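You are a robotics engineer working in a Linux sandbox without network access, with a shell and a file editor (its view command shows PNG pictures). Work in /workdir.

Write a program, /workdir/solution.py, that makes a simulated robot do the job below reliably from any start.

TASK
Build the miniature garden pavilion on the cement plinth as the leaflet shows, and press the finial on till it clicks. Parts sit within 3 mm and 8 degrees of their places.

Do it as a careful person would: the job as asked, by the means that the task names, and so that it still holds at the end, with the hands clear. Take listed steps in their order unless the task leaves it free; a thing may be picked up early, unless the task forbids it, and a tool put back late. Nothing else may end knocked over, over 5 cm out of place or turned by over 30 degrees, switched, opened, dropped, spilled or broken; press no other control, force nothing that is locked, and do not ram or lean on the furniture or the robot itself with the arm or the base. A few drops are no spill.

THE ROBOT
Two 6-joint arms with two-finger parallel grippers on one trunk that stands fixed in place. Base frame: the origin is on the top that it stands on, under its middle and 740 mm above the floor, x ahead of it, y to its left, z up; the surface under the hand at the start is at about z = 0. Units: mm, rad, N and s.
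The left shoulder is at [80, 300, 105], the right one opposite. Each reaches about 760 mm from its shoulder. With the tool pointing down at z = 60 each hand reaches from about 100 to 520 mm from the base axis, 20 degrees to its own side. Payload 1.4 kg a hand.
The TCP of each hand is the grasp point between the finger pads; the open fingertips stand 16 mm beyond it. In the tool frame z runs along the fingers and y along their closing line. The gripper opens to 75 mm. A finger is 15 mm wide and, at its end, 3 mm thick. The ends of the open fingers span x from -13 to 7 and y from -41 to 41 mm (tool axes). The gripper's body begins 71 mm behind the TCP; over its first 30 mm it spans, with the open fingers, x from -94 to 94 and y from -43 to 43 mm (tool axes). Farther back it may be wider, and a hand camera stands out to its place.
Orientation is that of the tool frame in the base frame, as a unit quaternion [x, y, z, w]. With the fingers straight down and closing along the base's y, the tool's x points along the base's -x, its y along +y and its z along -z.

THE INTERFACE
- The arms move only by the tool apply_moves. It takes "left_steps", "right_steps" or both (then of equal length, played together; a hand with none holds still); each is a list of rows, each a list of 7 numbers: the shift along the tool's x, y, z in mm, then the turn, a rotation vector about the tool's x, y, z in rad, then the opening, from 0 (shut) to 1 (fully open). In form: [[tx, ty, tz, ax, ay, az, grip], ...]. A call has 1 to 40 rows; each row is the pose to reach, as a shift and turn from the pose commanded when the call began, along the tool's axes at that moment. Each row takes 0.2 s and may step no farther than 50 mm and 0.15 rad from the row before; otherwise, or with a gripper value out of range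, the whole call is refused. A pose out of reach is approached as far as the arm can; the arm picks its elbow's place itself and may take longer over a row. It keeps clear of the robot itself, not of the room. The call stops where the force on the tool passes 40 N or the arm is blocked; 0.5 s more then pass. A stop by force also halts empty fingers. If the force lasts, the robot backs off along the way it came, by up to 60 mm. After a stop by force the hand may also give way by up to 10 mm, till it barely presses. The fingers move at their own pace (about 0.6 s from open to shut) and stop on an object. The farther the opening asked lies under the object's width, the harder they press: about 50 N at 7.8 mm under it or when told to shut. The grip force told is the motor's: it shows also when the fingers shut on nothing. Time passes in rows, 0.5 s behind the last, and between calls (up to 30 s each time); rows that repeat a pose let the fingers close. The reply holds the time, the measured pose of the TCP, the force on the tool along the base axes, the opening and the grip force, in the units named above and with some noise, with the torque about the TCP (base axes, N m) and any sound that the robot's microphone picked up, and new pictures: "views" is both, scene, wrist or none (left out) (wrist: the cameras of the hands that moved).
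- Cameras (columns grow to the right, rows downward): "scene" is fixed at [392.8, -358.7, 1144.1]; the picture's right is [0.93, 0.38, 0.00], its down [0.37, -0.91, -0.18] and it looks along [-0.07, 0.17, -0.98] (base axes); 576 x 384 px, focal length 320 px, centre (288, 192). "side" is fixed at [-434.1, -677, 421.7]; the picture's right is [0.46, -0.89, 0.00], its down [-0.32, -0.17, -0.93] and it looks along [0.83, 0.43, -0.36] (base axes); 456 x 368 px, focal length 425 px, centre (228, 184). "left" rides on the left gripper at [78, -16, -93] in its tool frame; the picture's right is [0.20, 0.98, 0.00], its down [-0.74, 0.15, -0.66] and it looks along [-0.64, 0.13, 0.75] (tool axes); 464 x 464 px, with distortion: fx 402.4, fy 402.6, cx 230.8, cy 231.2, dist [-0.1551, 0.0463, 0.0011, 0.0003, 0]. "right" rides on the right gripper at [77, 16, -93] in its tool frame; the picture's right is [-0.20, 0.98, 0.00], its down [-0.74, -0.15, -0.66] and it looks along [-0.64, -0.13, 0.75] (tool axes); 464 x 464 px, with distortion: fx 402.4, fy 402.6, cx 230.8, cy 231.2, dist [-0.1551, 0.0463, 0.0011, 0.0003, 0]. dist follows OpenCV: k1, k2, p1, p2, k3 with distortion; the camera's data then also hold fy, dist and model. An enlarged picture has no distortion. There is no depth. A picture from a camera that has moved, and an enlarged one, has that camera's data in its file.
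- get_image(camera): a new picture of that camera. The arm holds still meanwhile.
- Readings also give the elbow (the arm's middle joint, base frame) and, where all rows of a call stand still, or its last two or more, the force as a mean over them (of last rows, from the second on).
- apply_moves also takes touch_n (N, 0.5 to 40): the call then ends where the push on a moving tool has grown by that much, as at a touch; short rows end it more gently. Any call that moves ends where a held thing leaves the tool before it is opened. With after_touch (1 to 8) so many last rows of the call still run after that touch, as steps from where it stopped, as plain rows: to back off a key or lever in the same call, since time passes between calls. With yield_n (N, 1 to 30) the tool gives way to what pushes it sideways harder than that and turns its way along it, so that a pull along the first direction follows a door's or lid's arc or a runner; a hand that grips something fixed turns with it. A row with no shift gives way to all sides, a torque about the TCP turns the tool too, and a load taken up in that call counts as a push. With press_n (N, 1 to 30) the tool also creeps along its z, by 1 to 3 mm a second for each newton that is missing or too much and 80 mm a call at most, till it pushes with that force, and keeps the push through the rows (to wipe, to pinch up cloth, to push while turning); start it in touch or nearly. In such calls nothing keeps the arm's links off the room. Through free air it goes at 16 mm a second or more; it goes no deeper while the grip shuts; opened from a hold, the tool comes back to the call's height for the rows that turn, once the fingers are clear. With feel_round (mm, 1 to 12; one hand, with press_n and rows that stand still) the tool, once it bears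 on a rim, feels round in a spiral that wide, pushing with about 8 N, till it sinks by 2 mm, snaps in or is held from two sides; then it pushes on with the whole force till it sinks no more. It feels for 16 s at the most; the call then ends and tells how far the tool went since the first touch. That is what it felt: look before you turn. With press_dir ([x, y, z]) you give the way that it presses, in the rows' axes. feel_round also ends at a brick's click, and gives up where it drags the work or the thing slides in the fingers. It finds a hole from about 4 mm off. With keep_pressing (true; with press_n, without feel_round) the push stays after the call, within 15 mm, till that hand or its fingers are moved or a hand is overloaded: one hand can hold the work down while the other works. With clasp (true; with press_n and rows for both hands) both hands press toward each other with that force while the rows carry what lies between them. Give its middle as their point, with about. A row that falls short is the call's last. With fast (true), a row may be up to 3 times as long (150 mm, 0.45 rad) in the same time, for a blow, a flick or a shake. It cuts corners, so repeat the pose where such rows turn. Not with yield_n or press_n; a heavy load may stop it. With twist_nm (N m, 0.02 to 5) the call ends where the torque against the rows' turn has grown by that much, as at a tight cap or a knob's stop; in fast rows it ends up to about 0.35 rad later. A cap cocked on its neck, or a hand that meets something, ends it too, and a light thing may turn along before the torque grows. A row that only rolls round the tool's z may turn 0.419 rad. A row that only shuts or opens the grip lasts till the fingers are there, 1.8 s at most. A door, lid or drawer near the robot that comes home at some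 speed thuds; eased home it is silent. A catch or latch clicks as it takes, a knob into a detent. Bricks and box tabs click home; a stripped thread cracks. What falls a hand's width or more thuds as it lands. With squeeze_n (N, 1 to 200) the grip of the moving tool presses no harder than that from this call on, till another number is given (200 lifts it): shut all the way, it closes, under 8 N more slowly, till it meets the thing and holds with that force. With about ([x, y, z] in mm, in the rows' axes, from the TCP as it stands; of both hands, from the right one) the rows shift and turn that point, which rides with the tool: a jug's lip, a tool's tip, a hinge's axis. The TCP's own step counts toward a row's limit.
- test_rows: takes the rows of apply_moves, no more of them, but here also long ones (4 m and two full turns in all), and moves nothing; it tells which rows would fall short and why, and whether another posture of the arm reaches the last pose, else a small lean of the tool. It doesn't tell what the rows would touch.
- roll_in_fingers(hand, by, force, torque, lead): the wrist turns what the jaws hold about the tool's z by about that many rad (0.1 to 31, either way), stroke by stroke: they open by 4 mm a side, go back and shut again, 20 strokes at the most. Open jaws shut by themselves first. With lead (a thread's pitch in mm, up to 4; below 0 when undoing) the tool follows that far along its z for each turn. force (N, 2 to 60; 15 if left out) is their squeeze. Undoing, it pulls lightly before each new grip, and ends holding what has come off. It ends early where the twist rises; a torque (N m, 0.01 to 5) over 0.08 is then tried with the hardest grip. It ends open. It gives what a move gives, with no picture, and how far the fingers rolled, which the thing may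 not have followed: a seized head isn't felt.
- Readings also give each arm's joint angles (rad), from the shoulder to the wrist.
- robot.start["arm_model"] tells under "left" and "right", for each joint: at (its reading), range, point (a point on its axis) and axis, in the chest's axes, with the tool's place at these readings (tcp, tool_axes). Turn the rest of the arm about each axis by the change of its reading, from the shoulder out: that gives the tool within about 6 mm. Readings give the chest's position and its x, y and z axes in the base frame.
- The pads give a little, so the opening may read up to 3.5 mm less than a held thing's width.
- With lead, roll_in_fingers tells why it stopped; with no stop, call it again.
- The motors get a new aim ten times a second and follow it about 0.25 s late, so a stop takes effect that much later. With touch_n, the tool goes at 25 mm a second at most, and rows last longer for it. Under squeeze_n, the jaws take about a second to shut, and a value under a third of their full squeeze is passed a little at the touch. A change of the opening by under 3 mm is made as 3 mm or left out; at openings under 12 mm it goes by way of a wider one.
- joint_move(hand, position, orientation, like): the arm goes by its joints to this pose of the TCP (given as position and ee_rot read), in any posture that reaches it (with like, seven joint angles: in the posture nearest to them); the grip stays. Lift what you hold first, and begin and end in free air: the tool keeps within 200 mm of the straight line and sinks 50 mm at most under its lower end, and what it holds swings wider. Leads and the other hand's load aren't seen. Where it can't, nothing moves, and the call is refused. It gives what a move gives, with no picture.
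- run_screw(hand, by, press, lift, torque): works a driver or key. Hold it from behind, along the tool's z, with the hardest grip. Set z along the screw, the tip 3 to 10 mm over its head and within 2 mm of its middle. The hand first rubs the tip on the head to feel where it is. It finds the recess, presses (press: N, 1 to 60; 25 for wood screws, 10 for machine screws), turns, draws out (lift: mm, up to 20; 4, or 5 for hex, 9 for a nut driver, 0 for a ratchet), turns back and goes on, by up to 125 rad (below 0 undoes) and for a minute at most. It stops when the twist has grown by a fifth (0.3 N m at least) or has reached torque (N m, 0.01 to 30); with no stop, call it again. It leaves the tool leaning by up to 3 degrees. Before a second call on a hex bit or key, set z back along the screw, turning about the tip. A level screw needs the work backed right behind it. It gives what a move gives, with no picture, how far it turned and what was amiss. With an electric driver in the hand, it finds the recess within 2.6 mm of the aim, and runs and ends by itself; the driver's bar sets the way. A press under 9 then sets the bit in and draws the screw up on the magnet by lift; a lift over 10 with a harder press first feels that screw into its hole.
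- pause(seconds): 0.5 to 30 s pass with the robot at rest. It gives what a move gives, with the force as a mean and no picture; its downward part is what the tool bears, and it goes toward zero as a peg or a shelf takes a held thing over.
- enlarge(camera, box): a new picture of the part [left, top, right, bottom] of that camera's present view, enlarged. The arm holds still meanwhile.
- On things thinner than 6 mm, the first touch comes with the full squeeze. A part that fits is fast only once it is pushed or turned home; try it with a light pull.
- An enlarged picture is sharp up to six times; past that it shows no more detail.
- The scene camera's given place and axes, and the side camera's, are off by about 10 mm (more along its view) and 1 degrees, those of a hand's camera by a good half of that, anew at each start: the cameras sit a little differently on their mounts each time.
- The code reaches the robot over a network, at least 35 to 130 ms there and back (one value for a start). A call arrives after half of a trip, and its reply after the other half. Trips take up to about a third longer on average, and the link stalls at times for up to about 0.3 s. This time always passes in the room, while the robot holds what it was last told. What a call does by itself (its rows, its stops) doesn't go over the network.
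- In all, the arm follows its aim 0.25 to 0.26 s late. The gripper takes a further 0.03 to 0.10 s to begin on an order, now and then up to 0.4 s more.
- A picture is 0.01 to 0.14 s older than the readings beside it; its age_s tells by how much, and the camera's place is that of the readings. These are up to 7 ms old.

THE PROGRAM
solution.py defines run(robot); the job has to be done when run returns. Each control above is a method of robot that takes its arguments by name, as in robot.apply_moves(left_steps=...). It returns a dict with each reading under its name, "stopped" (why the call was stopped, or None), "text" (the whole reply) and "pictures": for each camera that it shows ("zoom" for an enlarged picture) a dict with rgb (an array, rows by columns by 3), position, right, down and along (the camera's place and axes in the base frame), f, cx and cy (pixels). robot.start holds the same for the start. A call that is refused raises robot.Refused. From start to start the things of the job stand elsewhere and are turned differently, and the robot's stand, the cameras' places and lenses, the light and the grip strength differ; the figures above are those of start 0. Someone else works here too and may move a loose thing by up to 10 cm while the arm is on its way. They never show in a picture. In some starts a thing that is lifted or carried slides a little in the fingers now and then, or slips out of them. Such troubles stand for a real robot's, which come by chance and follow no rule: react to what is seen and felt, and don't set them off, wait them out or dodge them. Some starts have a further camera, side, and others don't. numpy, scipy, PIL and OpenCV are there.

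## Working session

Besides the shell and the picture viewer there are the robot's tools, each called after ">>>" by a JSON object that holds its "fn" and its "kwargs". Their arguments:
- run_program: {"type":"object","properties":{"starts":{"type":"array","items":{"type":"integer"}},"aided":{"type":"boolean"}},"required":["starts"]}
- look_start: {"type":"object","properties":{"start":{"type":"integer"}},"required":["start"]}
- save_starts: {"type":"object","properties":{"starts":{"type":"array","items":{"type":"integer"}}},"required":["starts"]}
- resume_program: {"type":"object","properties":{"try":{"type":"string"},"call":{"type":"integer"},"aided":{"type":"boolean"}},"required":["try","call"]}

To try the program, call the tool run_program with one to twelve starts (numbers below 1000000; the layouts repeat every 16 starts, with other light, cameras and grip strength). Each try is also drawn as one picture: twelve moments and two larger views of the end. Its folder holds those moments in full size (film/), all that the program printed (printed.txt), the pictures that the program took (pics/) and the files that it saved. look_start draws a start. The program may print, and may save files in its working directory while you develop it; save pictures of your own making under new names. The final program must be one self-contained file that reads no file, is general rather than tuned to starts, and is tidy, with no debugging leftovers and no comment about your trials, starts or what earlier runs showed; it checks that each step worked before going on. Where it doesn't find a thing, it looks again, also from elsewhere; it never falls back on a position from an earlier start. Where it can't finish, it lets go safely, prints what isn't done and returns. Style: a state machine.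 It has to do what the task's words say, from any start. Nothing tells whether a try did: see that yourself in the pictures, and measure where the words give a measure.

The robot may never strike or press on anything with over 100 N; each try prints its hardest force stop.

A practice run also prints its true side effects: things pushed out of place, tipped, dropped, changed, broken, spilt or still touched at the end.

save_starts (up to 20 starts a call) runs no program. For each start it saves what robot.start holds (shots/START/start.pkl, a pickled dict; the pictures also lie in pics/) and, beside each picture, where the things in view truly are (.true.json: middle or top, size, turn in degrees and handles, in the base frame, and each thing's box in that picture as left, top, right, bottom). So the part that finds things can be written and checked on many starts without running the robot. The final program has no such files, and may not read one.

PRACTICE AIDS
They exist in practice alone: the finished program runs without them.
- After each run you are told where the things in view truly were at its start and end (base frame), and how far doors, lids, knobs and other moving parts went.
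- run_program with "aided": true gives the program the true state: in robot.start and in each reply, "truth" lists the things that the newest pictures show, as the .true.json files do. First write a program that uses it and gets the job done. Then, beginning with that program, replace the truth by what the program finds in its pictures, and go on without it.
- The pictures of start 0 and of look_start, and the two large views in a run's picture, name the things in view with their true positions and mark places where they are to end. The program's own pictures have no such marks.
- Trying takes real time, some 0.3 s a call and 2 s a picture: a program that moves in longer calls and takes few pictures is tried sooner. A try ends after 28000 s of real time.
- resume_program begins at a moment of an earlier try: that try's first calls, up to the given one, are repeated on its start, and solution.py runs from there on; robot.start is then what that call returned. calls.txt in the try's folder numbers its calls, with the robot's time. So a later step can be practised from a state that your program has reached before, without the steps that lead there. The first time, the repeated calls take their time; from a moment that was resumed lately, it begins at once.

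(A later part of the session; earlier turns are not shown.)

```bash
cd /workdir && cat src/60_world.py
```

```text
# ----------------------------------------------------------------------------
# The things on the table: keeping track of them, and finding them anew.
# ----------------------------------------------------------------------------

def level_grid(low, high, cell, z):
    return np.stack(np.meshgrid(np.arange(low[0], high[0], cell), np.arange(low[1], high[1], cell), z, indexing="ij"), -1)[:, :, 0]


def on_top(T, shift, degrees, play=0.1):
    """The covariance of a pose T that is unsure along the top, and by play against it."""
    return in_axes(T[:3, :3], spread((shift, shift, play), (play, play, degrees)))


def about_pads(T, covariance):
    """A covariance given at the finger pads along the tool's axes, for a thing with the pose T in the tool."""
    A = adjoint(inverse(T) @ pose(p=PAD))
    return A @ covariance @ A.T


class World:
    """loaded: whether the posts and panels have been placed in the holder; snug: whether a part lies so awkwardly
    that the arms make do with less room than usual; strain: how unlikely the least expected sight has been."""
    REACH = np.array([(-100.0, -900.0), (900.0, 900.0)])
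    MAST = Shape().block(circle(40, n=12), 0, 900).block(circle(62, n=12), 0, 45)
    ARM_BASE = Shape().block(square(90, -20), 0, 110).block(rectangle(80, 210, -35), 0, 12)

    def __init__(self, robot):
        self.robot, self.belief, self.sounds = robot, Belief(), []
        self.arms = [Arm(robot, self.belief, side, self.sounds) for side in ("left", "right")]
        first = robot.start["pictures"]["scene"]
        self.scene = Camera(self.belief, None, told_pose(first), spread((7, 7, 13), 0.8), first)
        self.leaflet, self.plinth, self.rack = [Thing(self.belief, kind) for kind in (LEAFLET, PLINTH, RACK)]
        self.parts = [Thing(self.belief, place.kind) for step in LEAFLET_STEPS for place in step]
        self.things = [self.leaflet, self.plinth, self.rack] + sorted(self.parts, key=lambda part: -part.shape.radius)
        self.fixtures = [(self.MAST, np.eye(4))] + [(self.ARM_BASE, flat_pose(*arm.chain.base[:2])) for arm in self.arms]
        self.overview, self.loaded, self.snug, self.strain = None, False, False, 0

    @property
    def clicked(self):
        """Whether the finial was heard to click on, and not to pop off again."""
        return bool(self.sounds) and self.sounds[-1] != "pop"

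    @property
    def pick_play(self):
        """By how much the fingers open wider than what they are to take."""
        return 9 if self.snug else PICK_PLAY

    def lift(self, part):
        """How far the hand moves straight down to a part, and up with it."""
        return part.sunk + (CLEAR if self.snug else 4)

    def held(self, thing):
        return any(arm.held is thing for arm in self.arms)

    def top(self):
        """The corners of the table top, as far as it shows or things stand on it."""
        if self.overview is None:
            return self.REACH
        grid = level_grid(*self.REACH, 10, 0)
        blue = cv2.morphologyEx(self.overview.at(self.overview.mask(TOP), grid), cv2.MORPH_OPEN, np.ones((7, 7))) > 0.5
        corners = [carry(thing.T, thing.shape.corners) for thing in self.things if thing.known]
        points = np.vstack([grid[blue], *corners, *(each - 100 * Y for each in corners)])
        return np.array([points.min(0)[:2], points.max(0)[:2]])

    def other(self, arm):
        return next(each for each in self.arms if each is not arm)

    def room(self, arm, without=(), extra=(), now=False):
        """What this arm has to keep clear of, with the other one at home. Walls bound the top ahead and to the right.
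        now: with both arms where they are, and free to leave from there."""
        bodies = [(thing.shape, thing.T) for thing in self.things if thing.known and not self.held(thing) and thing not in without]
        other, ((_, right), (far, left)) = self.other(arm), self.top()
        spheres = other.balls(other.q if now else other.HOME)
        if now and other.held:
            spheres = np.vstack([spheres, carry(other.held.T, other.held.shape.skin[:15])])
        room = Room(self.fixtures + bodies + list(extra), [(-380, right + 30), (far, left + 150)], spheres, 95 if self.snug else 130)
        if now:
            room.cramped = np.maximum(10 - room.measure(arm, arm.q, arm.opening, arm.load())[1], 0)
        return room

    def ground(self, points):
        """How high the top, or the plinth or the holder on it, is under these points."""
        heights = np.zeros(points.shape[:-1])
        for support in self.plinth, self.rack:
            local = carry(inverse(support.T), points)
            for corners in support.shape.solids * support.known:
                inside = ((local > corners.min(0)) & (local < corners.max(0)))[..., :2].all(-1)
                heights = np.maximum(heights, inside * corners[:, 2].max())
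        return heights

    def headroom(self, thing):
        return self.room(self.arms[0], without=[thing]).headroom(carry(thing.T, thing.shape.skin))

    def side_views(self, arm, things):
        """Postures in which the other hand's camera sees these things well and from another side than this arm's, the best first."""
        idle, point = self.other(arm), things[-1].middle
        covers = [(thing.shape, thing.T, -0.12) for thing in self.things if thing.known] + [(*cover, 2) for cover in arm.covers()]

        def merit(q):
            tool = idle.tool_at(q)
            camera, shown = tool @ idle.camera.local, 0
            for thing in things:
                skin = thing.shape.skin
                points = carry(thing.T, skin[skin[:, 2] < 45][:100] if thing is things[-1] else skin[:100])
                seen = carry(inverse(camera), points)
                hidden = [(np.abs(seen[:, :2]) > 0.6 * seen[:, 2:]).any(1)]
                for shape, T, halo in covers + [(gripper_shape(round(FULL_GAP)), tool, 5)]:
                    hidden.append(shape.hides(carry(inverse(T), points), carry(inverse(T), camera[:3, 3]), halo))
                shown += np.sqrt(1 - np.any(hidden, 0).mean()) * (1 if thing is things[-1] else 1 / (len(things) - 1))
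            ray = unit(camera[:3, 3] - point)
            return 6 * shown - length(camera[:3, 3] - point) / 300 - 1.5 * (ray @ unit(arm.camera.T[:3, 3] - point)) ** 2 - ray[2] ** 2

        room, usual = self.room(idle, now=True), self.room(idle, now=True)
        for room.apart in 185, 155, 130:
            postures = sorted(viewpoints(idle, room, point, 280, 700, 40, aslant=True), key=merit, reverse=True)
            yield from (q for q in postures[:6] if route(idle, usual, q) is not None)

    def seat(self, place):
        """A place's pose in the room, going by where the parts that hold it there have come to stand."""
        holders = [part for part in self.parts if part.place and part.kind is place.on
                   and length((part.place.T - place.T)[:2, 3]) < 75]
        if not holders:
            return self.plinth.T @ place.T
        marks = [(0, 0, 90)] if place.on is POST else at_height(CORNERS, place.T[2, 3] - holders[0].place.T[2, 3])
        ideal = np.vstack([carry(part.place.T, marks) for part in holders])
        real = np.vstack([carry(part.local, marks) for part in holders])
        a, b = [(points - points.mean(0))[:, :2] @ [1, 1j] for points in (ideal, real)]
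        middle = ideal.mean(0) + np.clip((real - ideal).mean(0), [-3, -3, -0.5], [3, 3, 1.2])
        fitted = flat_pose(*middle, np.angle(b @ a.conj())) @ flat_pose(*-ideal.mean(0))
        return self.plinth.T @ fitted @ place.T

    def sits(self, part, place):
        """Whether a part is down in its seat, which leaves it no play to the sides."""
        off = gap(nearest_equal(part.kind, self.seat(place), part.T), part.T)
        return part.known and length(off[:2]) < 4.5 and abs(off[2]) < (5 if part.kind is FINIAL else 2.7) and length(off[3:]) < 4.5 * DEG

    def sight(self, thing, view, covered=True):
        """The thing as it is expected in the view, with all that may hide it."""
        back, beside, before = inverse(view.camera.T), [], []
        for other in self.things * covered:
            in_line = Balls(other.middle[None], other.shape.radius).hides(thing.middle[None], view.camera.T[:3, 3], thing.shape.radius)
            if other is thing or not other.known or not in_line[0]:
                continue
            if self.held(thing) or self.held(other):
                before.append((other.shape, back @ other.T, 0.5))
            else:
                beside.append((other.shape, inverse(thing.T) @ other.T, -0.12))
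        for arm in self.arms:
            if view.camera is arm.camera:
                before.append((gripper_shape(round(arm.gap)), back @ arm.tool.T, 0.8))
            elif view.camera is self.scene:
                before.append((Balls(arm.balls(arm.q), 45), back, 0))
            elif thing is arm.held:
                beside += [(shape, inverse(thing.T) @ T, 1) for shape, T in arm.covers()]
            else:
                before += [(shape, back @ T, 2) for shape, T in arm.covers()]
        return Sight(view, thing.shape, back @ thing.T, thing.covariance(view.camera), beside, before)

    def take_in(self, frame, sight):
        noise = 0.08 + 0.22 * length(sight.T[:3, 3]) / min(sight.view.f, 900) + 4 * (frame is self.leaflet)
        floor = spread(noise, max(noise / sight.shape.radius / DEG, 0.06))
        ray = (sight.shape.middle - inverse(sight.T)[:3, 3]) / sight.shape.radius
        if self.held(frame) and frame.parent is sight.view.camera.parent:
            floor += about_pads(frame.local, spread(0, Y * length(ray) ** 2 / 5))
            floor[:3, :3] += np.outer(ray, ray) * max(length(ray) / 3, 1) ** 2
        else:
            floor[:3, :3] += np.outer(ray, ray) / 16
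        self.strain = max(self.strain, sight.strain)
        self.belief.learn(frame, sight.view.camera, sight.T, sight.information, sight.pull, floor)

    def doubts(self, thing, view):
        """How a thing may have been disturbed since it was last seen. Each entry: the covariance of that,
        the merit under which the expected pose is doubted, and the merit that another pose has to reach."""
        if self.held(thing):
            play = about_pads(thing.local, spread((4, 0.4, 4), (1.5, 7, 1.5)))
            own, watched = thing.parent is view.camera.parent, thing.witness is not view.camera
            return [(play, 0.8, 0.55 if own else 0.7)] * (not (own and watched)) + [(5 * play, 0.45, 0.62)]
        if thing.parent is None:
            return [(on_top(thing.T, 8, 5), 0.8, 0.55)]
        if thing.astray:
            return [(spread(3, (5, 5, 15)), 0.8, 0.55)]
        return [(spread((1, 1, 2.5), (2.5, 2.5, 1)), 0.55 if thing.parent is self.rack else 0.75, 0.55)]

    def observe(self, thing, view):
        """Learns from the view. True: the thing is there; False: it is not; None: the view can't tell."""
        sight, colour = self.sight(thing, view), thing.kind.colour
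        if sight.sample() < 14:
            return None
        in_sight, added = sight.shares(colour)[0], spread(0, 0)
        if in_sight < 0.3 and len(sight.points) < 60 and sight.blur() > 8:
            return None
        sight.search()
        there = sight.is_of(colour) or sight.merit > 0.47 and len(sight.points) > 80
        if thing.place:
            open_to_doubt = in_sight > 0.3 and thing.kind is not POST
        else:
            open_to_doubt = in_sight > 0.3 or len(sight.points) > 100 or thing not in (self.plinth, self.rack)
        for play, enough, least in self.doubts(thing, view) * bool(open_to_doubt):
            if sight.merit < enough:
                wide = Sight(view, thing.shape, sight.expected, thing.covariance(view.camera) + play, sight.beside, sight.before).search()
                if wide.merit > max(sight.merit + 0.12, least) and wide.evidence > sight.evidence and wide.is_of(colour):
                    sight, added, there = wide, play, True
        if there:
            thing.loosen(added)
            self.take_in(thing, sight)
            thing.witness, thing.missed = view.camera, 0
            return True
        thing.missed += in_sight > 0.25
        return False if in_sight > 0.25 else None

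    def observe_fingers(self, arm, view):
        """Learns how the camera sits on the hand."""
        sight = Sight(view, gripper_shape(round(arm.gap, 1)), inverse(arm.camera.local), arm.tool.covariance(arm.camera))
        if sight.search().merit > 0.5:
            self.take_in(arm.tool, sight)

    def spots(self, kind, view):
        """Where the view shows a patch of this kind's colour and size that nothing else accounts for."""
        mask, back = view.mask(kind.colour).copy(), inverse(view.camera.T)
        taken = [carry(thing.T, thing.shape.corners) for thing in self.things
                 if thing.known and (thing is self.leaflet or thing.kind.colour.is_like(kind.colour))]
        taken += [carry(T, solid) for shape, T in self.fixtures for solid in shape.solids if solid[:, 2].max() < 200]
        disc = at_height(circle(52, n=12), 0) @ back[:3, :3]
        taken += [ball + disc for arm in self.arms if view.camera is not arm.camera for ball in arm.balls(arm.q)]
        for corners in taken:
            if (carry(back, corners)[:, 2] > 10).all():
                outline = cv2.convexHull(view.project(carry(back, corners)).astype(np.int32))
                cv2.polylines(cv2.fillConvexPoly(mask, outline, 0), [outline], True, 0, 4)
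        cell = max(kind.shape.radius / 8, 2.5)
        grid = level_grid(*(self.top() + (0 if kind is LEAFLET else [[25], [-25]])), cell, min(kind.shape.middle[2], 15))
        grid[..., 2] += self.ground(grid)
        level, size = view.at(mask, grid), kind.shape.radius / cell
        score = np.subtract(*(cv2.GaussianBlur(level, (0, 0), size * k, borderType=cv2.BORDER_CONSTANT) for k in (0.65, 1.2)))
        peaks = (score == cv2.dilate(score, np.ones((int(size) + 2,) * 2))) & (score > max(0.015, 0.2 * score.max()))
        return grid[peaks][np.argsort(-score[peaks])[:6]]

    def close_up(self, view, point, radius):
        """A sharper view of something that shows too small in the scene camera's."""
        seen = carry(inverse(view.camera.T), point)
        if view.camera is not self.scene or radius * view.f / seen[2] > 40:
            return view
        box = box_around(self.robot.start["pictures"]["scene"], seen, 0)
        return View(self.robot.enlarge(camera="scene", box=box)["pictures"]["zoom"], self.scene)

    def raised(self, thing, T):
        """Whether a part at T lies on the plinth or the holder, or against them."""
        return thing in self.parts and self.ground(carry(T, thing.shape.skin)).any()

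    def trial(self, thing, view, T, covariance, count, draws):
        """Searches for a thing near the pose T; returns how sure it is to be there, and the sight."""
        thing.reset(None, T, covariance)
        sight = self.sight(thing, view).search(count, draws)
        in_sight, coloured = sight.shares(thing.kind.colour)
        apart = sight.apartness(thing.kind.colour)
        return sight.merit * min(1, len(sight.points) / 25, in_sight / 0.5, coloured / 0.4, apart / 0.5), sight

    def find(self, thing, whole, rests, either_way=False, least=0.5):
        """Searches all of a view for a thing that lies in one of these ways.
        With either_way it first tries where the thing is believed to lie, as it is and turned end for end."""
        kind, radius = thing.kind, thing.shape.radius
        self.lose(thing)
        last, last_yaw = (thing.parent, thing.local, thing.covariance(thing.parent)), yaw_of(thing.T)
        believed = [thing.T, flat_pose(*thing.middle, np.pi) @ pose(p=-thing.middle) @ thing.T] * either_way
        tried = [self.trial(thing, whole, T, on_top(T, 5, 5, 1), 2, 40) for T in believed]
        for spot in self.spots(kind, whole):
            if any(merit > 0.75 for merit, _ in tried):
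                break
            view, guesses = self.close_up(whole, spot, radius), []
            for rest in rests:
                for yaw in kind.yaws(rest, last_yaw):
                    T = flat_pose(*spot[:2], self.ground(spot[None])[0], yaw) @ rest
                    thing.reset(None, T, on_top(T, 2 + radius / 5, 6))
                    guesses += [(score, view.camera.T @ T) for score, T in self.sight(thing, view, False).guesses(1)]
            for _, T in sorted(guesses, key=lambda each: -each[0])[:5]:
                tried.append(self.trial(thing, view, T, on_top(T, 2 + radius / 40, 5, 6 if self.raised(thing, T) else 1), 1, 12))
        merit, sight = max(tried, key=itemgetter(0), default=(0, None))
        if merit <= least:
            thing.reset(*last)
            return False
        T = sight.view.camera.T @ sight.T
        if self.raised(thing, T):
            self.prop(thing, T, 4)
        else:
            self.lay(thing, T, 100, 30)
        self.take_in(thing, sight)
        return True

    def prop(self, part, T, doubt):
        """Takes a part to lie on or lean against something, at T."""
        support = min(self.plinth, self.rack, key=lambda support: length(support.middle - T[:3, 3]))
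        part.reset(support, inverse(support.T) @ T, spread(doubt, 1.5 * doubt))
        part.known, part.astray, part.sunk = True, True, max(-self.headroom(part), 0)

    def lay(self, thing, T, shift, degrees):
        """Takes a thing to lie on the top, in the way that is nearest to T."""
        T, rest = max(((equal, rest) for equal in thing.kind.equals(T) for rest in thing.kind.rests), key=lambda pair: pair[0][2, :3] @ pair[1][2, :3])
        T = flat_pose(*carry(T, thing.shape.middle)[:2], 0, yaw_of(T @ inverse(rest))) @ rest
        thing.reset(None, T, on_top(T, shift, degrees, 0.1 if lean_of(rest) < 0.1 else 0.7))
        thing.known, thing.astray, thing.sunk = True, False, 0

    def lose(self, thing):
        thing.known, thing.place = False, None

    def let_fall(self, part, place):
        """Takes a part to have fallen from where it last was: straight down, or into its place if that was under it."""
        self.lose(part)
        below = shifted(part.T, -Z * max(self.headroom(part), 0))
        seat = nearest_equal(part.kind, self.seat(place), below) if place else below
        part.reset(None, seat if length((seat - below)[:2, 3]) < 15 else below, spread(6, 8))
        part.fallen = part.vague = True

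    def review(self, view):
        """Checks all that lies loose. The plinth and the holder, which may be covered, count as moved only if they show elsewhere."""
        for thing in self.things:
            if thing.known and thing.parent is None and self.observe(thing, view) is False:
                self.lose(thing)
                if thing in (self.plinth, self.rack):
                    self.find(thing, view, thing.kind.rests)
                    thing.known = True

    def find_missing(self, view):
        """Searches a view for all that is missing, first in the slot that it was last seen in; returns whether everything is known then."""
        for thing in self.things:
            if not thing.known and thing.parent is not None:
                thing.known = bool(self.observe(thing, view))
            if not thing.known and (self.loaded or thing.kind not in (POST, SCREEN, RAILING)):
                rests = thing.kind.rests[::-1] if thing.kind is FINIAL else thing.kind.rests
                self.find(thing, view, rests if thing.fallen else rests[:1])
                if not (thing.known or thing.fallen) and self.loaded and rests[1:]:
                    self.find(thing, view, rests[1:], least=0.5 if thing.kind is FINIAL else 0.65)
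                if thing is self.rack and thing.known and not self.loaded:
                    self.load_rack(view)
        return all(thing.known for thing in self.things)

    def load_rack(self, view):
        """Takes the posts and panels to stand in the holder, which is turned the way that shows them."""
        def redness(T):
            return sum(view.at(view.mask(RED), carry(T @ slot.T, POST.shape.skin)).mean() for slot in RACK_SLOTS if slot.kind is POST)

        T = max(RACK.equals(self.rack.T), key=redness)
        self.rack.reset(None, T, on_top(T, 20, 3))
        self.observe(self.rack, view)
        for slot in RACK_SLOTS:
            part = next(part for part in self.parts if part.kind is slot.kind and not part.known)
            part.reset(self.rack, slot.T, spread((0.6, 0.6, 0.3), (0.6, 0.6, 0.5)))
            part.known, part.sunk = True, slot.depth
        self.loaded = True

    def scene_view(self):
        """The scene camera's picture, enlarged piece by piece where it shows the table."""
        whole = self.robot.get_image(camera="scene")["pictures"]["scene"]
        view, tiles = View(whole, self.scene), []
        pixels = view.project(carry(inverse(self.scene.T), level_grid(*self.top(), 20, 30))).reshape(-1, 2)
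        step = view.size // 3
        for corner in np.unique(pixels[view.contains(pixels)] // step, axis=0) * step:
            box = np.r_[np.maximum(corner - 3, 0), np.minimum(corner + step + 3, view.size)]
            tiles.append(self.robot.enlarge(camera="scene", box=box.astype(int).tolist())["pictures"]["zoom"])
        return View(mosaic(whole, tiles, 3), self.scene)
```

```bash
cd /workdir && sed -n 285,322p src/80_job.py; cat src/50_room.py; cat dev/inject.py dev/p56.py
```

```text
    def pad_offset(self):
        """How far the pads stand from where they are to pinch the part."""
        errand = self.errand
        return gap(errand.part.T @ errand.pick @ pose(p=PAD), errand.arm.tool.T @ pose(p=PAD))

    def line_up(self):
        """Looks and corrects till the fingers stand where they are to, or as low as what they meet lets them."""
        errand, arm, part = self.errand, self.errand.arm, self.errand.part
        for attempt in range(8):
            if self.look(arm, part) is False:
                raise Lost(f"the {part.kind.name} is not at the fingers")
            if (np.abs(self.pad_offset()) < np.r_[1.2, 1.4, 1.2, np.ones(3) * DEG] * (1 + attempt / 6)).all():
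                return
            goal = part.T @ errand.pick
            arm.run_up(arm.solve(goal))
            held_up = arm.tool.T[2, 3] - goal[2, 3]
            if attempt == 2 and held_up > 1.5:
                errand.pick = inverse(part.T) @ shifted(goal, Z * min(held_up + 0.5, 3))
                arm.forget_lag()
        raise Trouble(f"the fingers do not come to the {part.kind.name}")

    def reach(self):
        """Lowers the open fingers around the part."""
        arm, part, pick = self.errand.arm, self.errand.part, self.errand.pick
        arm.move(rising(arm, part.T @ pick, self.world.lift(part))[:-4:-1], 10)
        if self.look(arm, part) is False:
            raise Lost(f"the {part.kind.name} is not under the fingers")
        arm.move(rising(arm, shifted(part.T @ pick, Z), self.world.lift(part))[-4::-1], 7, 4)
        self.line_up()
        return self.grasp

    def grasp(self):
        """Shuts the fingers, and lifts the part if they have met it."""
        arm, part, grasp = self.errand.arm, self.errand.part, self.errand.grasp
        arm.relax()
        arm.grip(0)
        if not grasp.width - 3.5 < arm.gap < grasp.width + 2:
            raise Trouble(f"the fingers shut to {arm.gap:.1f} mm on the {part.kind.name}")


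# ----------------------------------------------------------------------------
# Planning: a height map of what stands on the table, and ways that keep clear of it.
# ----------------------------------------------------------------------------

class Room:
    """bodies: (shape, pose) pairs; bounds: the part of the room that the arms keep to; spheres: the other arm,
    which they keep so far apart from; cramped: by how much each of the clearances may fall short."""
    CELL, ORIGIN, SIZE = 2.0, np.array([-400.0, -1000.0]), (660, 1000)
    MARGINS = np.array([2, 6, 12, 20, 32, 46, 52, 60, 70])
    FLOOR, LINK = -1.0, 5
    COSTS = np.array([np.inf, 3.0, 1.0, 0.25, 0.0])

    def __init__(self, bodies, bounds, spheres, apart):
        self.spheres, self.apart, self.cramped = spheres, apart, np.zeros(3)
        self.top = np.full(self.SIZE, 900.0, np.float32)
        low, high = self.cells(np.array(bounds))
        self.top[low[0]:high[0], low[1]:high[1]] = self.FLOOR
        for shape, T in bodies:
            for corners, faces in zip(shape.solids, shape.faces):
                self.paint(carry(T, corners), faces @ inverse(T))
        maps, grown, steps = [], self.top, 0
        for margin in self.MARGINS:
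            while steps * self.CELL < margin:
                grown = cv2.dilate(grown, cv2.getStructuringElement((cv2.MORPH_RECT, cv2.MORPH_CROSS, cv2.MORPH_CROSS)[steps % 3], (3, 3)))
                steps += 1
            maps.append(grown + (0.75 * margin - 0.5))
        self.maps = np.array(maps, np.float32)

    def cells(self, points):
        return np.clip(((points[..., :2] - self.ORIGIN) / self.CELL + 0.5).astype(int), 0, np.array(self.SIZE) - 1)

    def paint(self, corners, faces):
        low, high = self.cells(corners.min(0)), self.cells(corners.max(0)) + 1
        grid = np.stack(np.mgrid[low[0]:high[0], low[1]:high[1]], -1) * self.CELL + self.ORIGIN
        slope = np.where(np.abs(faces[:, 2]) < 1e-3, 1e-3, faces[:, 2])
        z = -(grid @ faces[:, :2].T + faces[:, 3] - 0.05) / slope
        top, bottom = z[..., slope > 0].min(-1), z[..., slope < 0].max(-1)
        patch = self.top[low[0]:high[0], low[1]:high[1]]
        np.maximum(patch, np.where(top >= bottom, top, self.FLOOR), out=patch)

    def freedom(self, points, grades):
        """For each set of points: 0 if one is closer than its margin, up to 4 if all keep three margins more."""
        cells = self.cells(points)
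        cells = cells[..., 0] * self.SIZE[1] + cells[..., 1] + grades * self.top.size
        return sum((points[..., 2] > self.maps.take(cells + k * self.top.size)).all(-1).astype(int) for k in range(4))

    def headroom(self, points):
        """How far points could sink before one meets something; below 0 if they stick in something."""
        return (points[:, 2] - self.maps[0][tuple(self.cells(points).T)]).min()

    def measure(self, arm, q, opening, load=None):
        """For each posture: its freedom, and its clearances from the arm itself, the other arm and the upright joint's axis."""
        def nearest(points, centres):
            return np.linalg.norm(points[..., None, :] - centres[..., None, :, :], axis=-1).min((-1, -2))

        points, grades = gripper_cloud(round(opening), arm.camera_side)
        if load is not None:
            points, grades = np.vstack([points, load]), np.r_[grades, np.zeros(len(load), int)]
        tools, bones = arm.tool_at(q), arm.bones(q)
        points, palm, camera = [carry(tools, each) for each in (points, PALM[None], arm.told_mount[None, :3, 3] - 25 * Z)]
        skin, upper_arm = points[..., 5::12, :], np.concatenate([bones[..., :1, :] - 55 * Z, bones[..., :8, :]], -2)
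        own = np.min([nearest(palm, upper_arm) - 124, nearest(camera, upper_arm) - 70, nearest(skin, upper_arm) - 50], 0)
        other = np.minimum(nearest(np.concatenate([palm, bones], -2), self.spheres), nearest(np.concatenate([camera, skin], -2), self.spheres) + 40)
        freedom = np.minimum(self.freedom(points, grades), self.freedom(bones[..., 3:, :], self.LINK))
        return freedom, np.stack([own, other - self.apart, arm.chain.outreach(q) - 40], -1)

    def cost(self, arm, q, opening, load=None):
        """What each posture costs for coming near things, the other arm or the arm itself."""
        freedom, clearances = self.measure(arm, q, opening, load)
        return self.COSTS[np.minimum(freedom, np.clip((clearances + self.cramped).min(-1) // 8 + 1, 0, 4).astype(int))]


def rising(arm, tools, straight):
    """Joint paths away from tool poses: straight up, then by the shoulder alone, which is always in reach."""
    column = arm.solve(shifted(tools[..., None, :, :], Z * np.linspace(0, straight, int(straight / 14) + 2)[:, None]))
    lever = np.linalg.norm(tools[..., :2, 3] - arm.chain.base[:2], axis=-1)
    swing = np.array([10, 22, 36, 52]) / np.maximum(lever[..., None], 250)
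    return np.concatenate([column, column[..., -1:, :] - swing[..., None] * np.eye(6)[SHOULDER]], -2)


def approach_costs(arm, room, tools, straight, opening):
    """What it costs to bring the tool down to each of these poses, and away again."""
    paths = rising(arm, tools, straight)
    costs = arm.chain.strain(paths).max(-1)
    for pick in slice(0, 1), slice(1, None):
        open_ = np.isfinite(costs)
        if open_.any():
            costs[open_] += room.cost(arm, paths[open_][:, pick], opening).mean(-1)
    return costs


def route(arm, room, goal, escape=4):
    """A joint path through free air from where the arm is to goal, or None.
    It prefers one that is free even if the arm sags. escape: for how many of its first steps it may be too near to something."""
    def through(*stops):
        stops = [arm.q, *stops, goal]
        legs = [np.linspace(a, b, int(np.abs(b - a).max() / (1.6 * DEG)) + 2)[1:] for a, b in zip(stops, stops[1:])]
        path = np.vstack(legs)
        costs, sagged = room.cost(arm, np.array([path, raised(path, -3)]), arm.opening, arm.load())
        leaving = np.logical_and.accumulate(~np.isfinite(costs)) & (np.arange(len(path)) < escape)
        return (np.where(leaving, 10, costs) + np.minimum(sagged, 1) + 0.03).sum(), path

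    def raised(q, degrees):
        return np.clip(q - np.eye(6)[SHOULDER] * degrees * DEG, *(arm.chain.limits + [0.08, -0.08]).T)

    room.cramped[0] = max(room.cramped[0], 10 - room.measure(arm, goal, arm.opening, arm.load())[1][0])
    tries = [through()]
    for first, last in (5, 5), (12, 12), (22, 22), (35, 35), (10, 35), (35, 10), (55, 55):
        if min(cost for cost, _ in tries) > 0.03 * len(tries[0][1]) + 1.2:
            tries.append(through(raised(arm.q, first), raised(goal, last)))
    random = np.random.default_rng(0)
    if not np.isfinite(min(cost for cost, _ in tries)):
        tries.append(through(raised(arm.q, 10), np.r_[arm.q[0], arm.HOME[1:]], np.r_[goal[0], arm.HOME[1:]], raised(goal, 10)))
    for _ in range(60):
        if not np.isfinite(min(cost for cost, _ in tries)):
            middle = raised((arm.q + goal + arm.HOME) / 3 + random.normal(size=6) * 0.4, 0)
            tries.append(through(raised(arm.q, random.uniform(0, 30)), middle, raised(goal, random.uniform(0, 30))))
    cost, path = min(tries, key=lambda each: each[0])
    return path if np.isfinite(cost) else None


def viewpoints(arm, room, point, nearest, farthest, count, aslant=False):
    """Postures, as unlike each other as may be, in which the hand's camera looks at a point from well clear of things.
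    aslant: more from the side than from above, and with the point anywhere around the picture's middle."""
    random, mount, n = np.random.default_rng(int(arm.reply["t"])), arm.camera.local, 900 if aslant else 300
    bearing = np.arctan2(*(point - arm.chain.base)[1::-1])
    R = tool_axes(bearing + random.uniform(-1, 1, n) * (95 if aslant else 60) * DEG, random.uniform(-10 if aslant else -25, 42, n) * DEG)
    seen = np.c_[random.uniform((-0.3, -0.4), (0.3, 0.15), (n, 2)) * aslant, np.ones(n)] * random.uniform(nearest, farthest, (n, 1))
    tools = pose(R, point - (R @ carry(mount, seen)[..., None])[..., 0])
    postures = arm.solve(tools)
    costs = approach_costs(arm, room, shifted(tools, -Z * 40), 0, FULL_GAP) + arm.chain.strain(postures)
    costs[postures[:, ELBOW] + arm.chain.crook < 25 * DEG] = np.inf
    postures = postures[np.argsort(costs)[:min(np.isfinite(costs).sum(), 8 * count)]]
    chosen = list(postures[:1])
    while 0 < len(chosen) < min(count, len(postures)):
        chosen.append(postures[np.linalg.norm(postures[:, None] - chosen, axis=2).min(1).argmax()])
    return chosen


class Grasp:
    """A pinch at (x, y, z) across a width, with the hand's heading and tilt in degrees, on a part that
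    stands upright or lies in one of its other ways. T: the tool's pose in the part's frame.
    It costs more the more it is tilted, and the nearer the part's foot comes to the edge of the camera's picture."""

    def __init__(self, kind, tilt, x, y, z, heading, width, cost, lying=0):
        R = tool_axes(heading * DEG, tilt * DEG)
        self.T = (inverse(kind.rests[lying]) if lying else np.eye(4)) @ pose(R, np.array([x, y, z]) - R @ PAD)
        foot = PAD - z * R[2] - [79, 0, -94]
        off_centre = 41 + np.arctan2(foot[0], foot[2]) / DEG
        self.tilt, self.width = tilt, width
        self.cost = cost + (min(abs(tilt - 12), 60) / 40) ** 2 + 3 * (tilt < -40) + np.clip((off_centre - 21) / 6, 0, 1.5) ** 2


@lru_cache(maxsize=None)
def grasps_of(kind):
    return np.array([Grasp(kind, tilt, *hold) for hold in kind.holds for tilt in range(-170, 181, 10)])


BULB_GRASPS = np.array([Grasp(FINIAL, tilt, 0, 0, 18.5, 0, 13, 0) for tilt in range(0, 71, 10)])


def grasp_costs(arm, room, kind, T, grasps, straight, play):
    """For each of these grasps on a part at T: the cost of its best way in, and the tool's pose for that."""
    tools = kind.equals(T) @ np.array([grasp.T for grasp in grasps]).reshape(-1, 1, 4, 4)
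    widths, costs = np.array([grasp.width for grasp in grasps]), np.full(tools.shape[:2], np.inf)
    for width in set(widths):
        some = (widths == width)[:, None] & (tools[..., 2, 2] < 0.3) & (np.abs(tools[..., 2, 1]) < 0.4)
        costs[some] = approach_costs(arm, room, tools[some], straight, min(width + play, FULL_GAP))
    return costs.min(1), tools[np.arange(len(tools)), costs.argmin(1)]


# ---- development only: lets parts fall, to practise the recovery ----
_RND=np.random.default_rng(int.from_bytes(os.urandom(4),'little'))
_CHANCE={STEP:.3,STOOL:.2,TABLE:.3,POST:.3,SCREEN:0,RAILING:0,FRAME:.5,LARGE_ROOF:.5,SMALL_ROOF:.5,FINIAL:.5}
_SLIP=dict(phase=None,now=None,done=set())
def _phase(n):
    f=getattr(Job,n)
    def g(s):
        part=s.errand.part
        if n=='grasp':
            _SLIP['phase']=None
            if id(part) not in _SLIP['done'] and _RND.random()<_CHANCE[part.kind]: _SLIP['phase']=_RND.choice(['grasp','bring','hover'],p=[.45,.55,0])
            _SLIP['done'].add(id(part))
        _SLIP['now']=n
        try: return f(s)
        finally: _SLIP['now']=None
    g.__name__=n;setattr(Job,n,g)
for _n in 'grasp','bring','hover': _phase(_n)
_play=Arm.play
def _slipping(a,aims):
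    if a.held and _SLIP['phase'] and _SLIP['phase']==_SLIP['now'] and len(aims)>3:
        _SLIP['phase']=None;k=_RND.integers(len(aims)//2,len(aims)+1) if _SLIP['now']=='grasp' else _RND.integers(1,min(len(aims),9));_play(a,aims[:k])
        _say('  INJECT',a.held.kind.name,_SLIP['now'],'at',_r(a.held.T[:3,3]))
        a.opening=min(a.gap+12,FULL_GAP);_play(a,[a.aim]*3);a.opening=0;_play(a,[a.aim]*2)
        return 'the held thing left the tool'
    return _play(a,aims)
Arm.play=_slipping


# ---- development only: stops once two more parts are placed ----
_choose=Job.choose
def _limited(s):
    n=sum(p.place is not None for p in s.world.parts);_limited.n0=getattr(_limited,'n0',n)
    return s.put_away if n>=_limited.n0+2 else _choose(s)
_limited.__name__='choose';Job.choose=_limited
```

```bash
cd /workdir && cat dev/t_hunt.py && cat dev/spy.py && cat src/30_belief.py | sed -n 60,103p
```

```text
from ck import *
import core,types
import builtins;core.say=builtins.print
C=pickle.load(open('/workdir/dev/cases.pkl','rb'))
_p=Search.polish
def pol(s,b):
    r=_p(s,b);s.last=getattr(s,'last','')+f' {r[1]:.2f}';return r
Search.polish=pol
def setup(k,which='views'):
    c=C[k];job=load(c['ck']);w=job.world;part=job.errand.part;arm=job.errand.arm
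    import io;core._LOG=io.StringIO();core._mark=lambda *a:0
    type(arm).gap=property(lambda a:75.0)
    S=Search(w,part)
    for s in c[which]:
        im=cv2.imread(f'{c["dir"]}/r{s["n"]:03d}.jpg')
        arm.tool.local=inverse(arm.tool.parent.T)@s['camera']@inverse(arm.camera.local)
        S.add(arm,View(dict(rgb=im[:,:,::-1],f=s['f'],cx=s['centre'][0]+.5,cy=s['centre'][1]+.5),arm.camera))
    return c,job,part,S
def show(S,T):
    ims=[]
    for s in S.sights(T,np.eye(6)):
        im=draw([s],2);c=(s.view.project(carry(s.T,s.shape.middle))+.5)*2;h=int(2*(s.shape.radius*1.1+15)*s.view.f/max(carry(s.T,s.shape.middle)[2],100))
        ims.append(cv2.resize(cv2.getRectSubPix(im,(2*h,2*h),tuple(map(float,np.clip(c,0,927)))),(200,200),interpolation=cv2.INTER_AREA))
    return ims
def err(part,T,truth):
    if truth is None: return ''
    E=nearest_equal(part.kind,T,truth);return f'err {length(carry(E,part.shape.middle)-carry(truth,part.shape.middle)):.0f} mm {length(gap(E,truth)[3:])/DEG:.0f} deg'
if __name__=='__main__':
    ims=[];which=sys.argv[1]
    for k in map(int,sys.argv[3:]):
        if not C[k][which]: continue
        c,job,part,S=setup(k,which)
        if which=='close' and c['truth'] is not None and (part.kind is not POST or k in(19,32)): part.local=shifted(c['truth'],np.array([3,-4,2.]))
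        t=time.time();print(k,c['name'],flush=True);T=part.T if S.succeeds() else None
        if T is None: print('    NONE',f'{time.time()-t:.0f}s');continue
        print('    ',carry(T,part.shape.middle).round(),round(lean_of(T)/DEG),'astray'*part.astray,S.last,err(part,T,c['truth']),f'{time.time()-t:.0f}s',flush=True)
        a=show(S,T);cv2.putText(a[0],str(k),(3,15),0,.6,(0,255,255),2);ims+=(a+[a[0]*0]*3)[:4]
    mont(ims,12,'/workdir/view/'+sys.argv[2]+'.png',130)


# ---- development only: logs, overlays, checkpoints ----
import re,pickle,time,traceback,os,glob
_LOG=open('dev.txt','w');_N=[0];_T0=time.time();_SEEN=[];_U=[0];_C=[0];_LAST=[None];_SIGHTS=[]
def _say(*a): __import__("builtins").print(f'{time.time()-_T0:4.0f}',*a,file=_LOG,flush=True)
def _rss(): return f'rss {__import__("resource").getrusage(0).ru_maxrss//1024}'
def _r(v,n=1): return ' '.join(f'{x:.{n}f}' for x in np.ravel(v)).join('()')
def _g(d): return _r(np.r_[d[:3],d[3:]/DEG])
def _wrap(cls,name,after=None,before=None):
    if not hasattr(cls,name): return
    f=getattr(cls,name)
    def g(s,*a,**k):
        c=before(s,*a,**k) if before else None
        r=f(s,*a,**k)
        if after: after(s,r,c,*a,**k)
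        return r
    g.__name__=name;setattr(cls,name,g)
def _flush():
    if not _SEEN: return
    v=_SEEN[0][0].view;k=1.5 if v.size[0]<500 else 1;im=cv2.resize(v.rgb[:,:,::-1].copy(),None,fx=k,fy=k,interpolation=cv2.INTER_CUBIC)
    for s,col in _SEEN:
        s=Sight(s.view,s.shape,s.T,s.covariance,s.beside,s.before)
        if s.sample(3/k):
            p=np.clip(np.round((s.pixels()+.5)*k-.5),0,np.array(im.shape[1::-1])-1).astype(int);im[p[:,1],p[:,0]]=col
    cv2.imwrite(f'v{v.n:03d}.jpg',im,[1,88]);_SEEN.clear()
def _mark(s,col):
    if _SEEN and _SEEN[0][0].view is not s.view: _flush()
    _SEEN.append((s,col))
def _vinit(s,r,c,*a):
    _N[0]+=1;s.n=_N[0]
    if _KEEP and s.size[0]<600: cv2.imwrite(f'r{s.n:03d}.jpg',s.rgb[:,:,::-1],[1,97,cv2.IMWRITE_JPEG_SAMPLING_FACTOR,cv2.IMWRITE_JPEG_SAMPLING_FACTOR_444])
_KEEP=True
_wrap(View,'__init__',_vinit)
def _pic(a,v,c,*x,**k):
    d=gap(a.chain.forward(c),a.chain.forward(a.q))
    if length(d[:3])>.8: _say('     picture moved',_g(d))
    v.arm=dict(side=a.side,q=a.q,aim=a.aim,held=a.held and a.held.kind.name,mount=a.told_mount,F=a.reply[a.side+'_contact_force'],gap=a.gap)
_wrap(Arm,'picture',_pic,lambda a,*x,**k:a.q)
def _srch(s,r,c,*a): _LAST[0]=s
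_wrap(Sight,'search',_srch)
def _note(name,s,ok): _SIGHTS.append(dict(name=name,ok=ok,n=s.view.n,f=s.view.f,centre=s.view.centre,T=s.T,expected=s.expected,cov=s.covariance,beside=list(s.beside),before=list(s.before),merit=s.merit,camera=s.view.camera.T,info=s.information,pull=s.pull,arm=getattr(s.view,'arm',None)))
def _took(w,r,c,f,s):
    name=getattr(getattr(f,'kind',0),'name','fingers');_note(name,s,True)
    _mark(s,(0,255,0));_say(f'    v{s.view.n}',name,f'm{s.merit:.2f} n{len(s.points)} s{s.strain:.0f}',_g(gap(s.expected,s.T)))
_wrap(World,'take_in',_took)
def _obs(w,r,c,t,v,*a):
    if r is not True and _LAST[0] is not c: s=_LAST[0];_note(t.kind.name,s,False);_mark(s,(255,0,255));_say(f'    v{v.n}',t.kind.name,r,f'm{s.merit:.2f} n{len(s.points)}',_r(s.shares(t.kind.colour),2))
_wrap(World,'observe',_obs,lambda w,t,v,*a:_LAST[0])
_wrap(World,'find',lambda w,r,c,t,v,*a,**k:_say('   find',t.kind.name,r,_r(t.middle) if r else '',f'yaw {yaw_of(t.T)/DEG:.0f} lean {lean_of(t.T)/DEG:.0f}' if r else ''))
def _registry():
    R={}
    for n,k in globals().items():
        if isinstance(k,Kind):
            R[n]=k;R[n+'.shape']=k.shape
            for i,g in enumerate(grasps_of(k)): R[f'{n}.g{i}']=g
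        elif isinstance(k,Colour): R[n]=k
    for i,g in enumerate(BULB_GRASPS): R[f'bulb{i}']=g
    for i,p in enumerate(p for s in LEAFLET_STEPS for p in s): R[f'place{i}']=p
    return R
_REG=_registry();_IDS={id(v):k for k,v in _REG.items()}
class _P(pickle.Pickler):
    def persistent_id(s,o):
        if isinstance(o,_Robot): return 'robot'
        if isinstance(o,View): return 'none'
        if isinstance(o,type) and o.__module__==Job.__module__: return 'class:'+o.__name__
        return _IDS.get(id(o))
    def reducer_override(s,o):
        if not isinstance(o,type) and type(o).__module__==Job.__module__ and hasattr(o,'__dict__') and not callable(o):
            import copyreg
            return copyreg._reconstructor,(type(o),object,None),{k:({a:b for a,b in v.items() if a!='pictures'} if k=='reply' else v) for k,v in o.__dict__.items()}
        return NotImplemented
class _Un(pickle.Unpickler):
    def persistent_load(s,p): return s.robot if p=='robot' else None if p=='none' else globals()[p[6:]] if p.startswith('class:') else _REG.get(p)
def _state(n):
    def f(s,*a):
        _say(f'[{n}] t={max(x.reply["t"] for x in s.world.arms):.0f} call={_C[0]}',_rss())
        if n in _STATES:
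            with open(f'ck{_C[0]:04d}_{n}.pkl','wb') as o: _P(o).dump((s,_N[0],s.robot.first,s.world.top()))
    return f
_STATES='trace fold_arms survey sweep calibrate choose pick bring set_down check press recover put_away report hook pull judge_plinth'.split()
for _n in _STATES: _wrap(Job,_n,None,_state(_n))
def _chosen(s,r,c):
    e=s.errand
    if e and r.__name__ in('pick','bring','set_down'): _say('  errand',e.part.kind.name,e.arm.side,'tilt',e.grasp.tilt,'hold',_r(carry(e.grasp.T,PAD)),'cost',round(e.cost,1),'drop',e.drop,'place',_r(e.place.T[:3,3]) if e.place else None)
_wrap(Job,'choose',_chosen)
def _jp(s,r,c):
    e=s.errand
    if s.origin is not None: _say('  plinth',_g(gap(s.origin,s.world.plinth.T@PLINTH_MIDDLE)),'goal',s.stand is not None and _g(gap(s.origin,s.stand)),e and (e.arm.side,_r(e.socket),_r(e.way@s.origin[:3,:3]),round(lean_of(e.pick)/DEG)))
_wrap(Job,'judge_plinth',_jp)
_wrap(Job,'post_watcher',lambda s,r,c:_say('  watcher',s.watcher and _r(s.watcher.camera.T[:3,3]-s.errand.part.middle,0),'own',_r(s.errand.arm.camera.T[:3,3]-s.errand.part.middle,0)))
_wrap(Arm,'lean',lambda a,r,c,p,f:_say('     lean',_r(f),'lag',_r((a.aim-a.q)/DEG),'tool',_r(a.tool.T[:3,3]),_F(a)))
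_wrap(Arm,'strive',lambda a,r,c,g:_say('     strive',_r(a.tool_at(g)[:3,3]-a.tool.T[:3,3]),_F(a)))
_print=print
def print(*a,**k):
    _print(*a,**k)
    if not k: _say('>>',*a)
_wrap(Job,'calibrate',lambda s,r,c:_say('  offsets',_r(s.errand.arm.joints.terms/DEG,2),'stand',_g(gap(np.eye(4),s.errand.arm.stand.local)),'hand',_g(gap(np.eye(4),s.errand.arm.hand.local)),'mount',_g(gap(s.errand.arm.told_mount,s.errand.arm.camera.local))))
def _F(arm): return 'F'+_r(arm.reply[arm.side+'_contact_force'])
def _where(n): return lambda s,r,c:_say(f'  {n} ->{r.__name__} call={_C[0]}',_g(gap(s.over_rim(0),s.errand.part.T)),_F(s.errand.arm),f'runups {_U[0]-c} aim {_r(s.aim.offset@s.over_rim(0)[:2,:2])}' if n=='hover' else '')
for _n in 'hover dip seek sink'.split(): _wrap(Job,_n,_where(_n),lambda s:_U[0])
def _ru(a,r,c,goal,*x): _U[0]+=1;_say('     runup',_r((a.q-goal)/DEG,2),_r(a.tool.T[:3,3]-a.tool_at(goal)[:3,3]))
_wrap(Arm,'run_up',_ru)
_wrap(Job,'reach',lambda s,r,c:_say('  around',_g(s.pad_offset()),'runups',_U[0]-c),lambda s:_U[0])
_wrap(Job,'check',lambda s,r,c:_say('  checked',_g(gap(s.errand.place.T,s.errand.part.local)),'at',_r(s.errand.part.middle)))
_wrap(Arm,'grip',lambda a,r,c,o,*x:_say('  grip',o,a.gap))
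class _Robot:
    def __init__(s,r): s.r=r;s.start=r.start;s.first=r.start;s.Refused=r.Refused
    def __getattr__(s,n):
        f=getattr(s.r,n)
        def g(**k):
            r=f(**k);_C[0]+=1
            extra={a:b for a,b in r.items() if a not in s.start and a not in('truth','taken','stopped','stops so far') and not a.endswith(('mean force',)) and not any(w in a for w in('joints allow','of its own','stopped in'))}
            if re.search('sound|click|thud|hear',r.get('text','')): _say('  SOUND',[l for l in r['text'].split('\n') if re.search('sound|click|thud|hear',l)])
            if n!='test_rows' and (r.get('stopped') or extra): _say('  !!',n,r.get('stopped'),extra)
            return r
        return g
def _dump():
    for s in _SIGHTS:
        for k in 'beside','before': s[k]=[(_IDS.get(id(a)) or (a.solids if isinstance(a,Shape) else (a.centres,a.radius)),T,h) for a,T,h in s[k]]
    pickle.dump(_SIGHTS,open('sights.pkl','wb'))
def _resumed(robot):
    """The job of the checkpoint named in /workdir/resume.txt, and the state to go on with."""
    def when(name):
        u=_Un(open(name,'rb'));u.robot=robot;return abs(max(a.reply['t'] for a in u.load()[0].world.arms)-robot.start['t'])
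    name=min(open('/workdir/resume.txt').read().split(),key=when);u=_Un(open(name,'rb'));u.robot=robot
    job,_N[0],robot.first,top=u.load();robot.start=robot.first;_C[0]=int(name.split('ck')[-1][:4]);state=name.split('ck')[-1][5:-4]
    job.world.top=lambda:top;_IDS[id(job.world.top)]='none'
    for a in job.world.arms: a.__dict__.setdefault("angles",a.q)
    new=Job(robot)
    for a,b in [(job.world.scene,new.world.scene)]+[(a.camera,b.camera) for a,b in zip(job.world.arms,new.world.arms)]: a.cast=b.cast
    for a,b in [(job,new),(job.world,new.world),*zip(job.world.arms,new.world.arms)]:
        for k,v in b.__dict__.items(): a.__dict__.setdefault(k,v)
    return job,state
def run(robot):
    spy=_Robot(robot)
    if robot.start['t']>0:
        job,state=_resumed(spy)
        job.fold_arms=(lambda:_probe(job)) if '_probe' in globals() else getattr(job,state);_IDS[id(job.fold_arms)]='none'
    else: job=Job(spy);pickle.dump({k:v for k,v in robot.start.items() if k!='pictures'},open('start.pkl','wb'))
    try: job.run()
    except Exception: _say(traceback.format_exc());raise
    finally: _flush();_dump();_say('END',_C[0],'calls',job.tries,'tries',_rss())
_wrap(Search,'polish',lambda s,r,c,b:_say(f'     polish {b[0]:.0f}/{b[1]:.2f} > {r[0]:.0f}/{r[1]:.2f}',_r(carry(r[2],s.part.shape.middle))))
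def _sought(s,r,c):
    p=s.part;_say('   search',p.kind.name,r,'views',[v.n for v,_,_ in s.shots],_r(p.middle),f'yaw {yaw_of(p.T)/DEG:.0f} lean {lean_of(p.T)/DEG:.0f}','astray' if p.astray else '')
    if r:
        for g in s.sights(p.T,np.eye(6)): _mark(g,(0,255,255))
_wrap(Search,'succeeds',_sought)

class Belief:
    def __init__(self):
        self.frames, self.cov = [], np.zeros((0, 0))

    def memory(self):
        return self.cov.copy(), [dict(vars(frame)) for frame in self.frames]

    def recall(self, memory):
        """Drops all that was learnt since a memory was taken."""
        self.cov = memory[0]
        for frame, fields in zip(self.frames, memory[1]):
            vars(frame).update(fields)

    def learn(self, frame, seen_from, T, information, pull=np.zeros(6), floor=np.zeros((6, 6))):
        """Takes in a measurement of a pose, given as its information and gradient at T, plus a floor of noise."""
        total = np.zeros(len(self.cov))
        for _ in range(3):
            J = frame.rates(seen_from)
            now = frame.T if seen_from is None else inverse(seen_from.T) @ frame.T
            cross = self.cov @ J.T
            gain = cross @ np.linalg.inv(np.eye(6) + information @ (floor + J @ cross))
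            step = gain @ (pull + information @ (gap(now, T) + J @ total)) - total
            total += step
            for each in self.frames:
                each.change(step[each.block])
        self.cov = self.cov - gain @ information @ cross.T
        self.cov = (self.cov + self.cov.T) / 2


class Thing(Frame):
    """A thing of the job. place: where it has been built in; known: whether it is where it is believed to be;
    sunk: how far it has to be lifted straight up to come free; fallen: whether it has dropped;
    astray: whether it was found lying on or leaning against something; vague: whether a search has yet to tell how it lies;
    witness: the camera that last showed it; missed: how many pictures have failed to show it since."""
    fallen, astray, vague, witness, missed = False, False, False, None, 0

    def __init__(self, belief, kind):
        super().__init__(belief, None, np.eye(4), spread(0, 0))
        self.kind, self.shape, self.place, self.known, self.sunk = kind, kind.shape, None, False, 0

    @property
    def middle(self):
        return carry(self.T, self.shape.middle)
```

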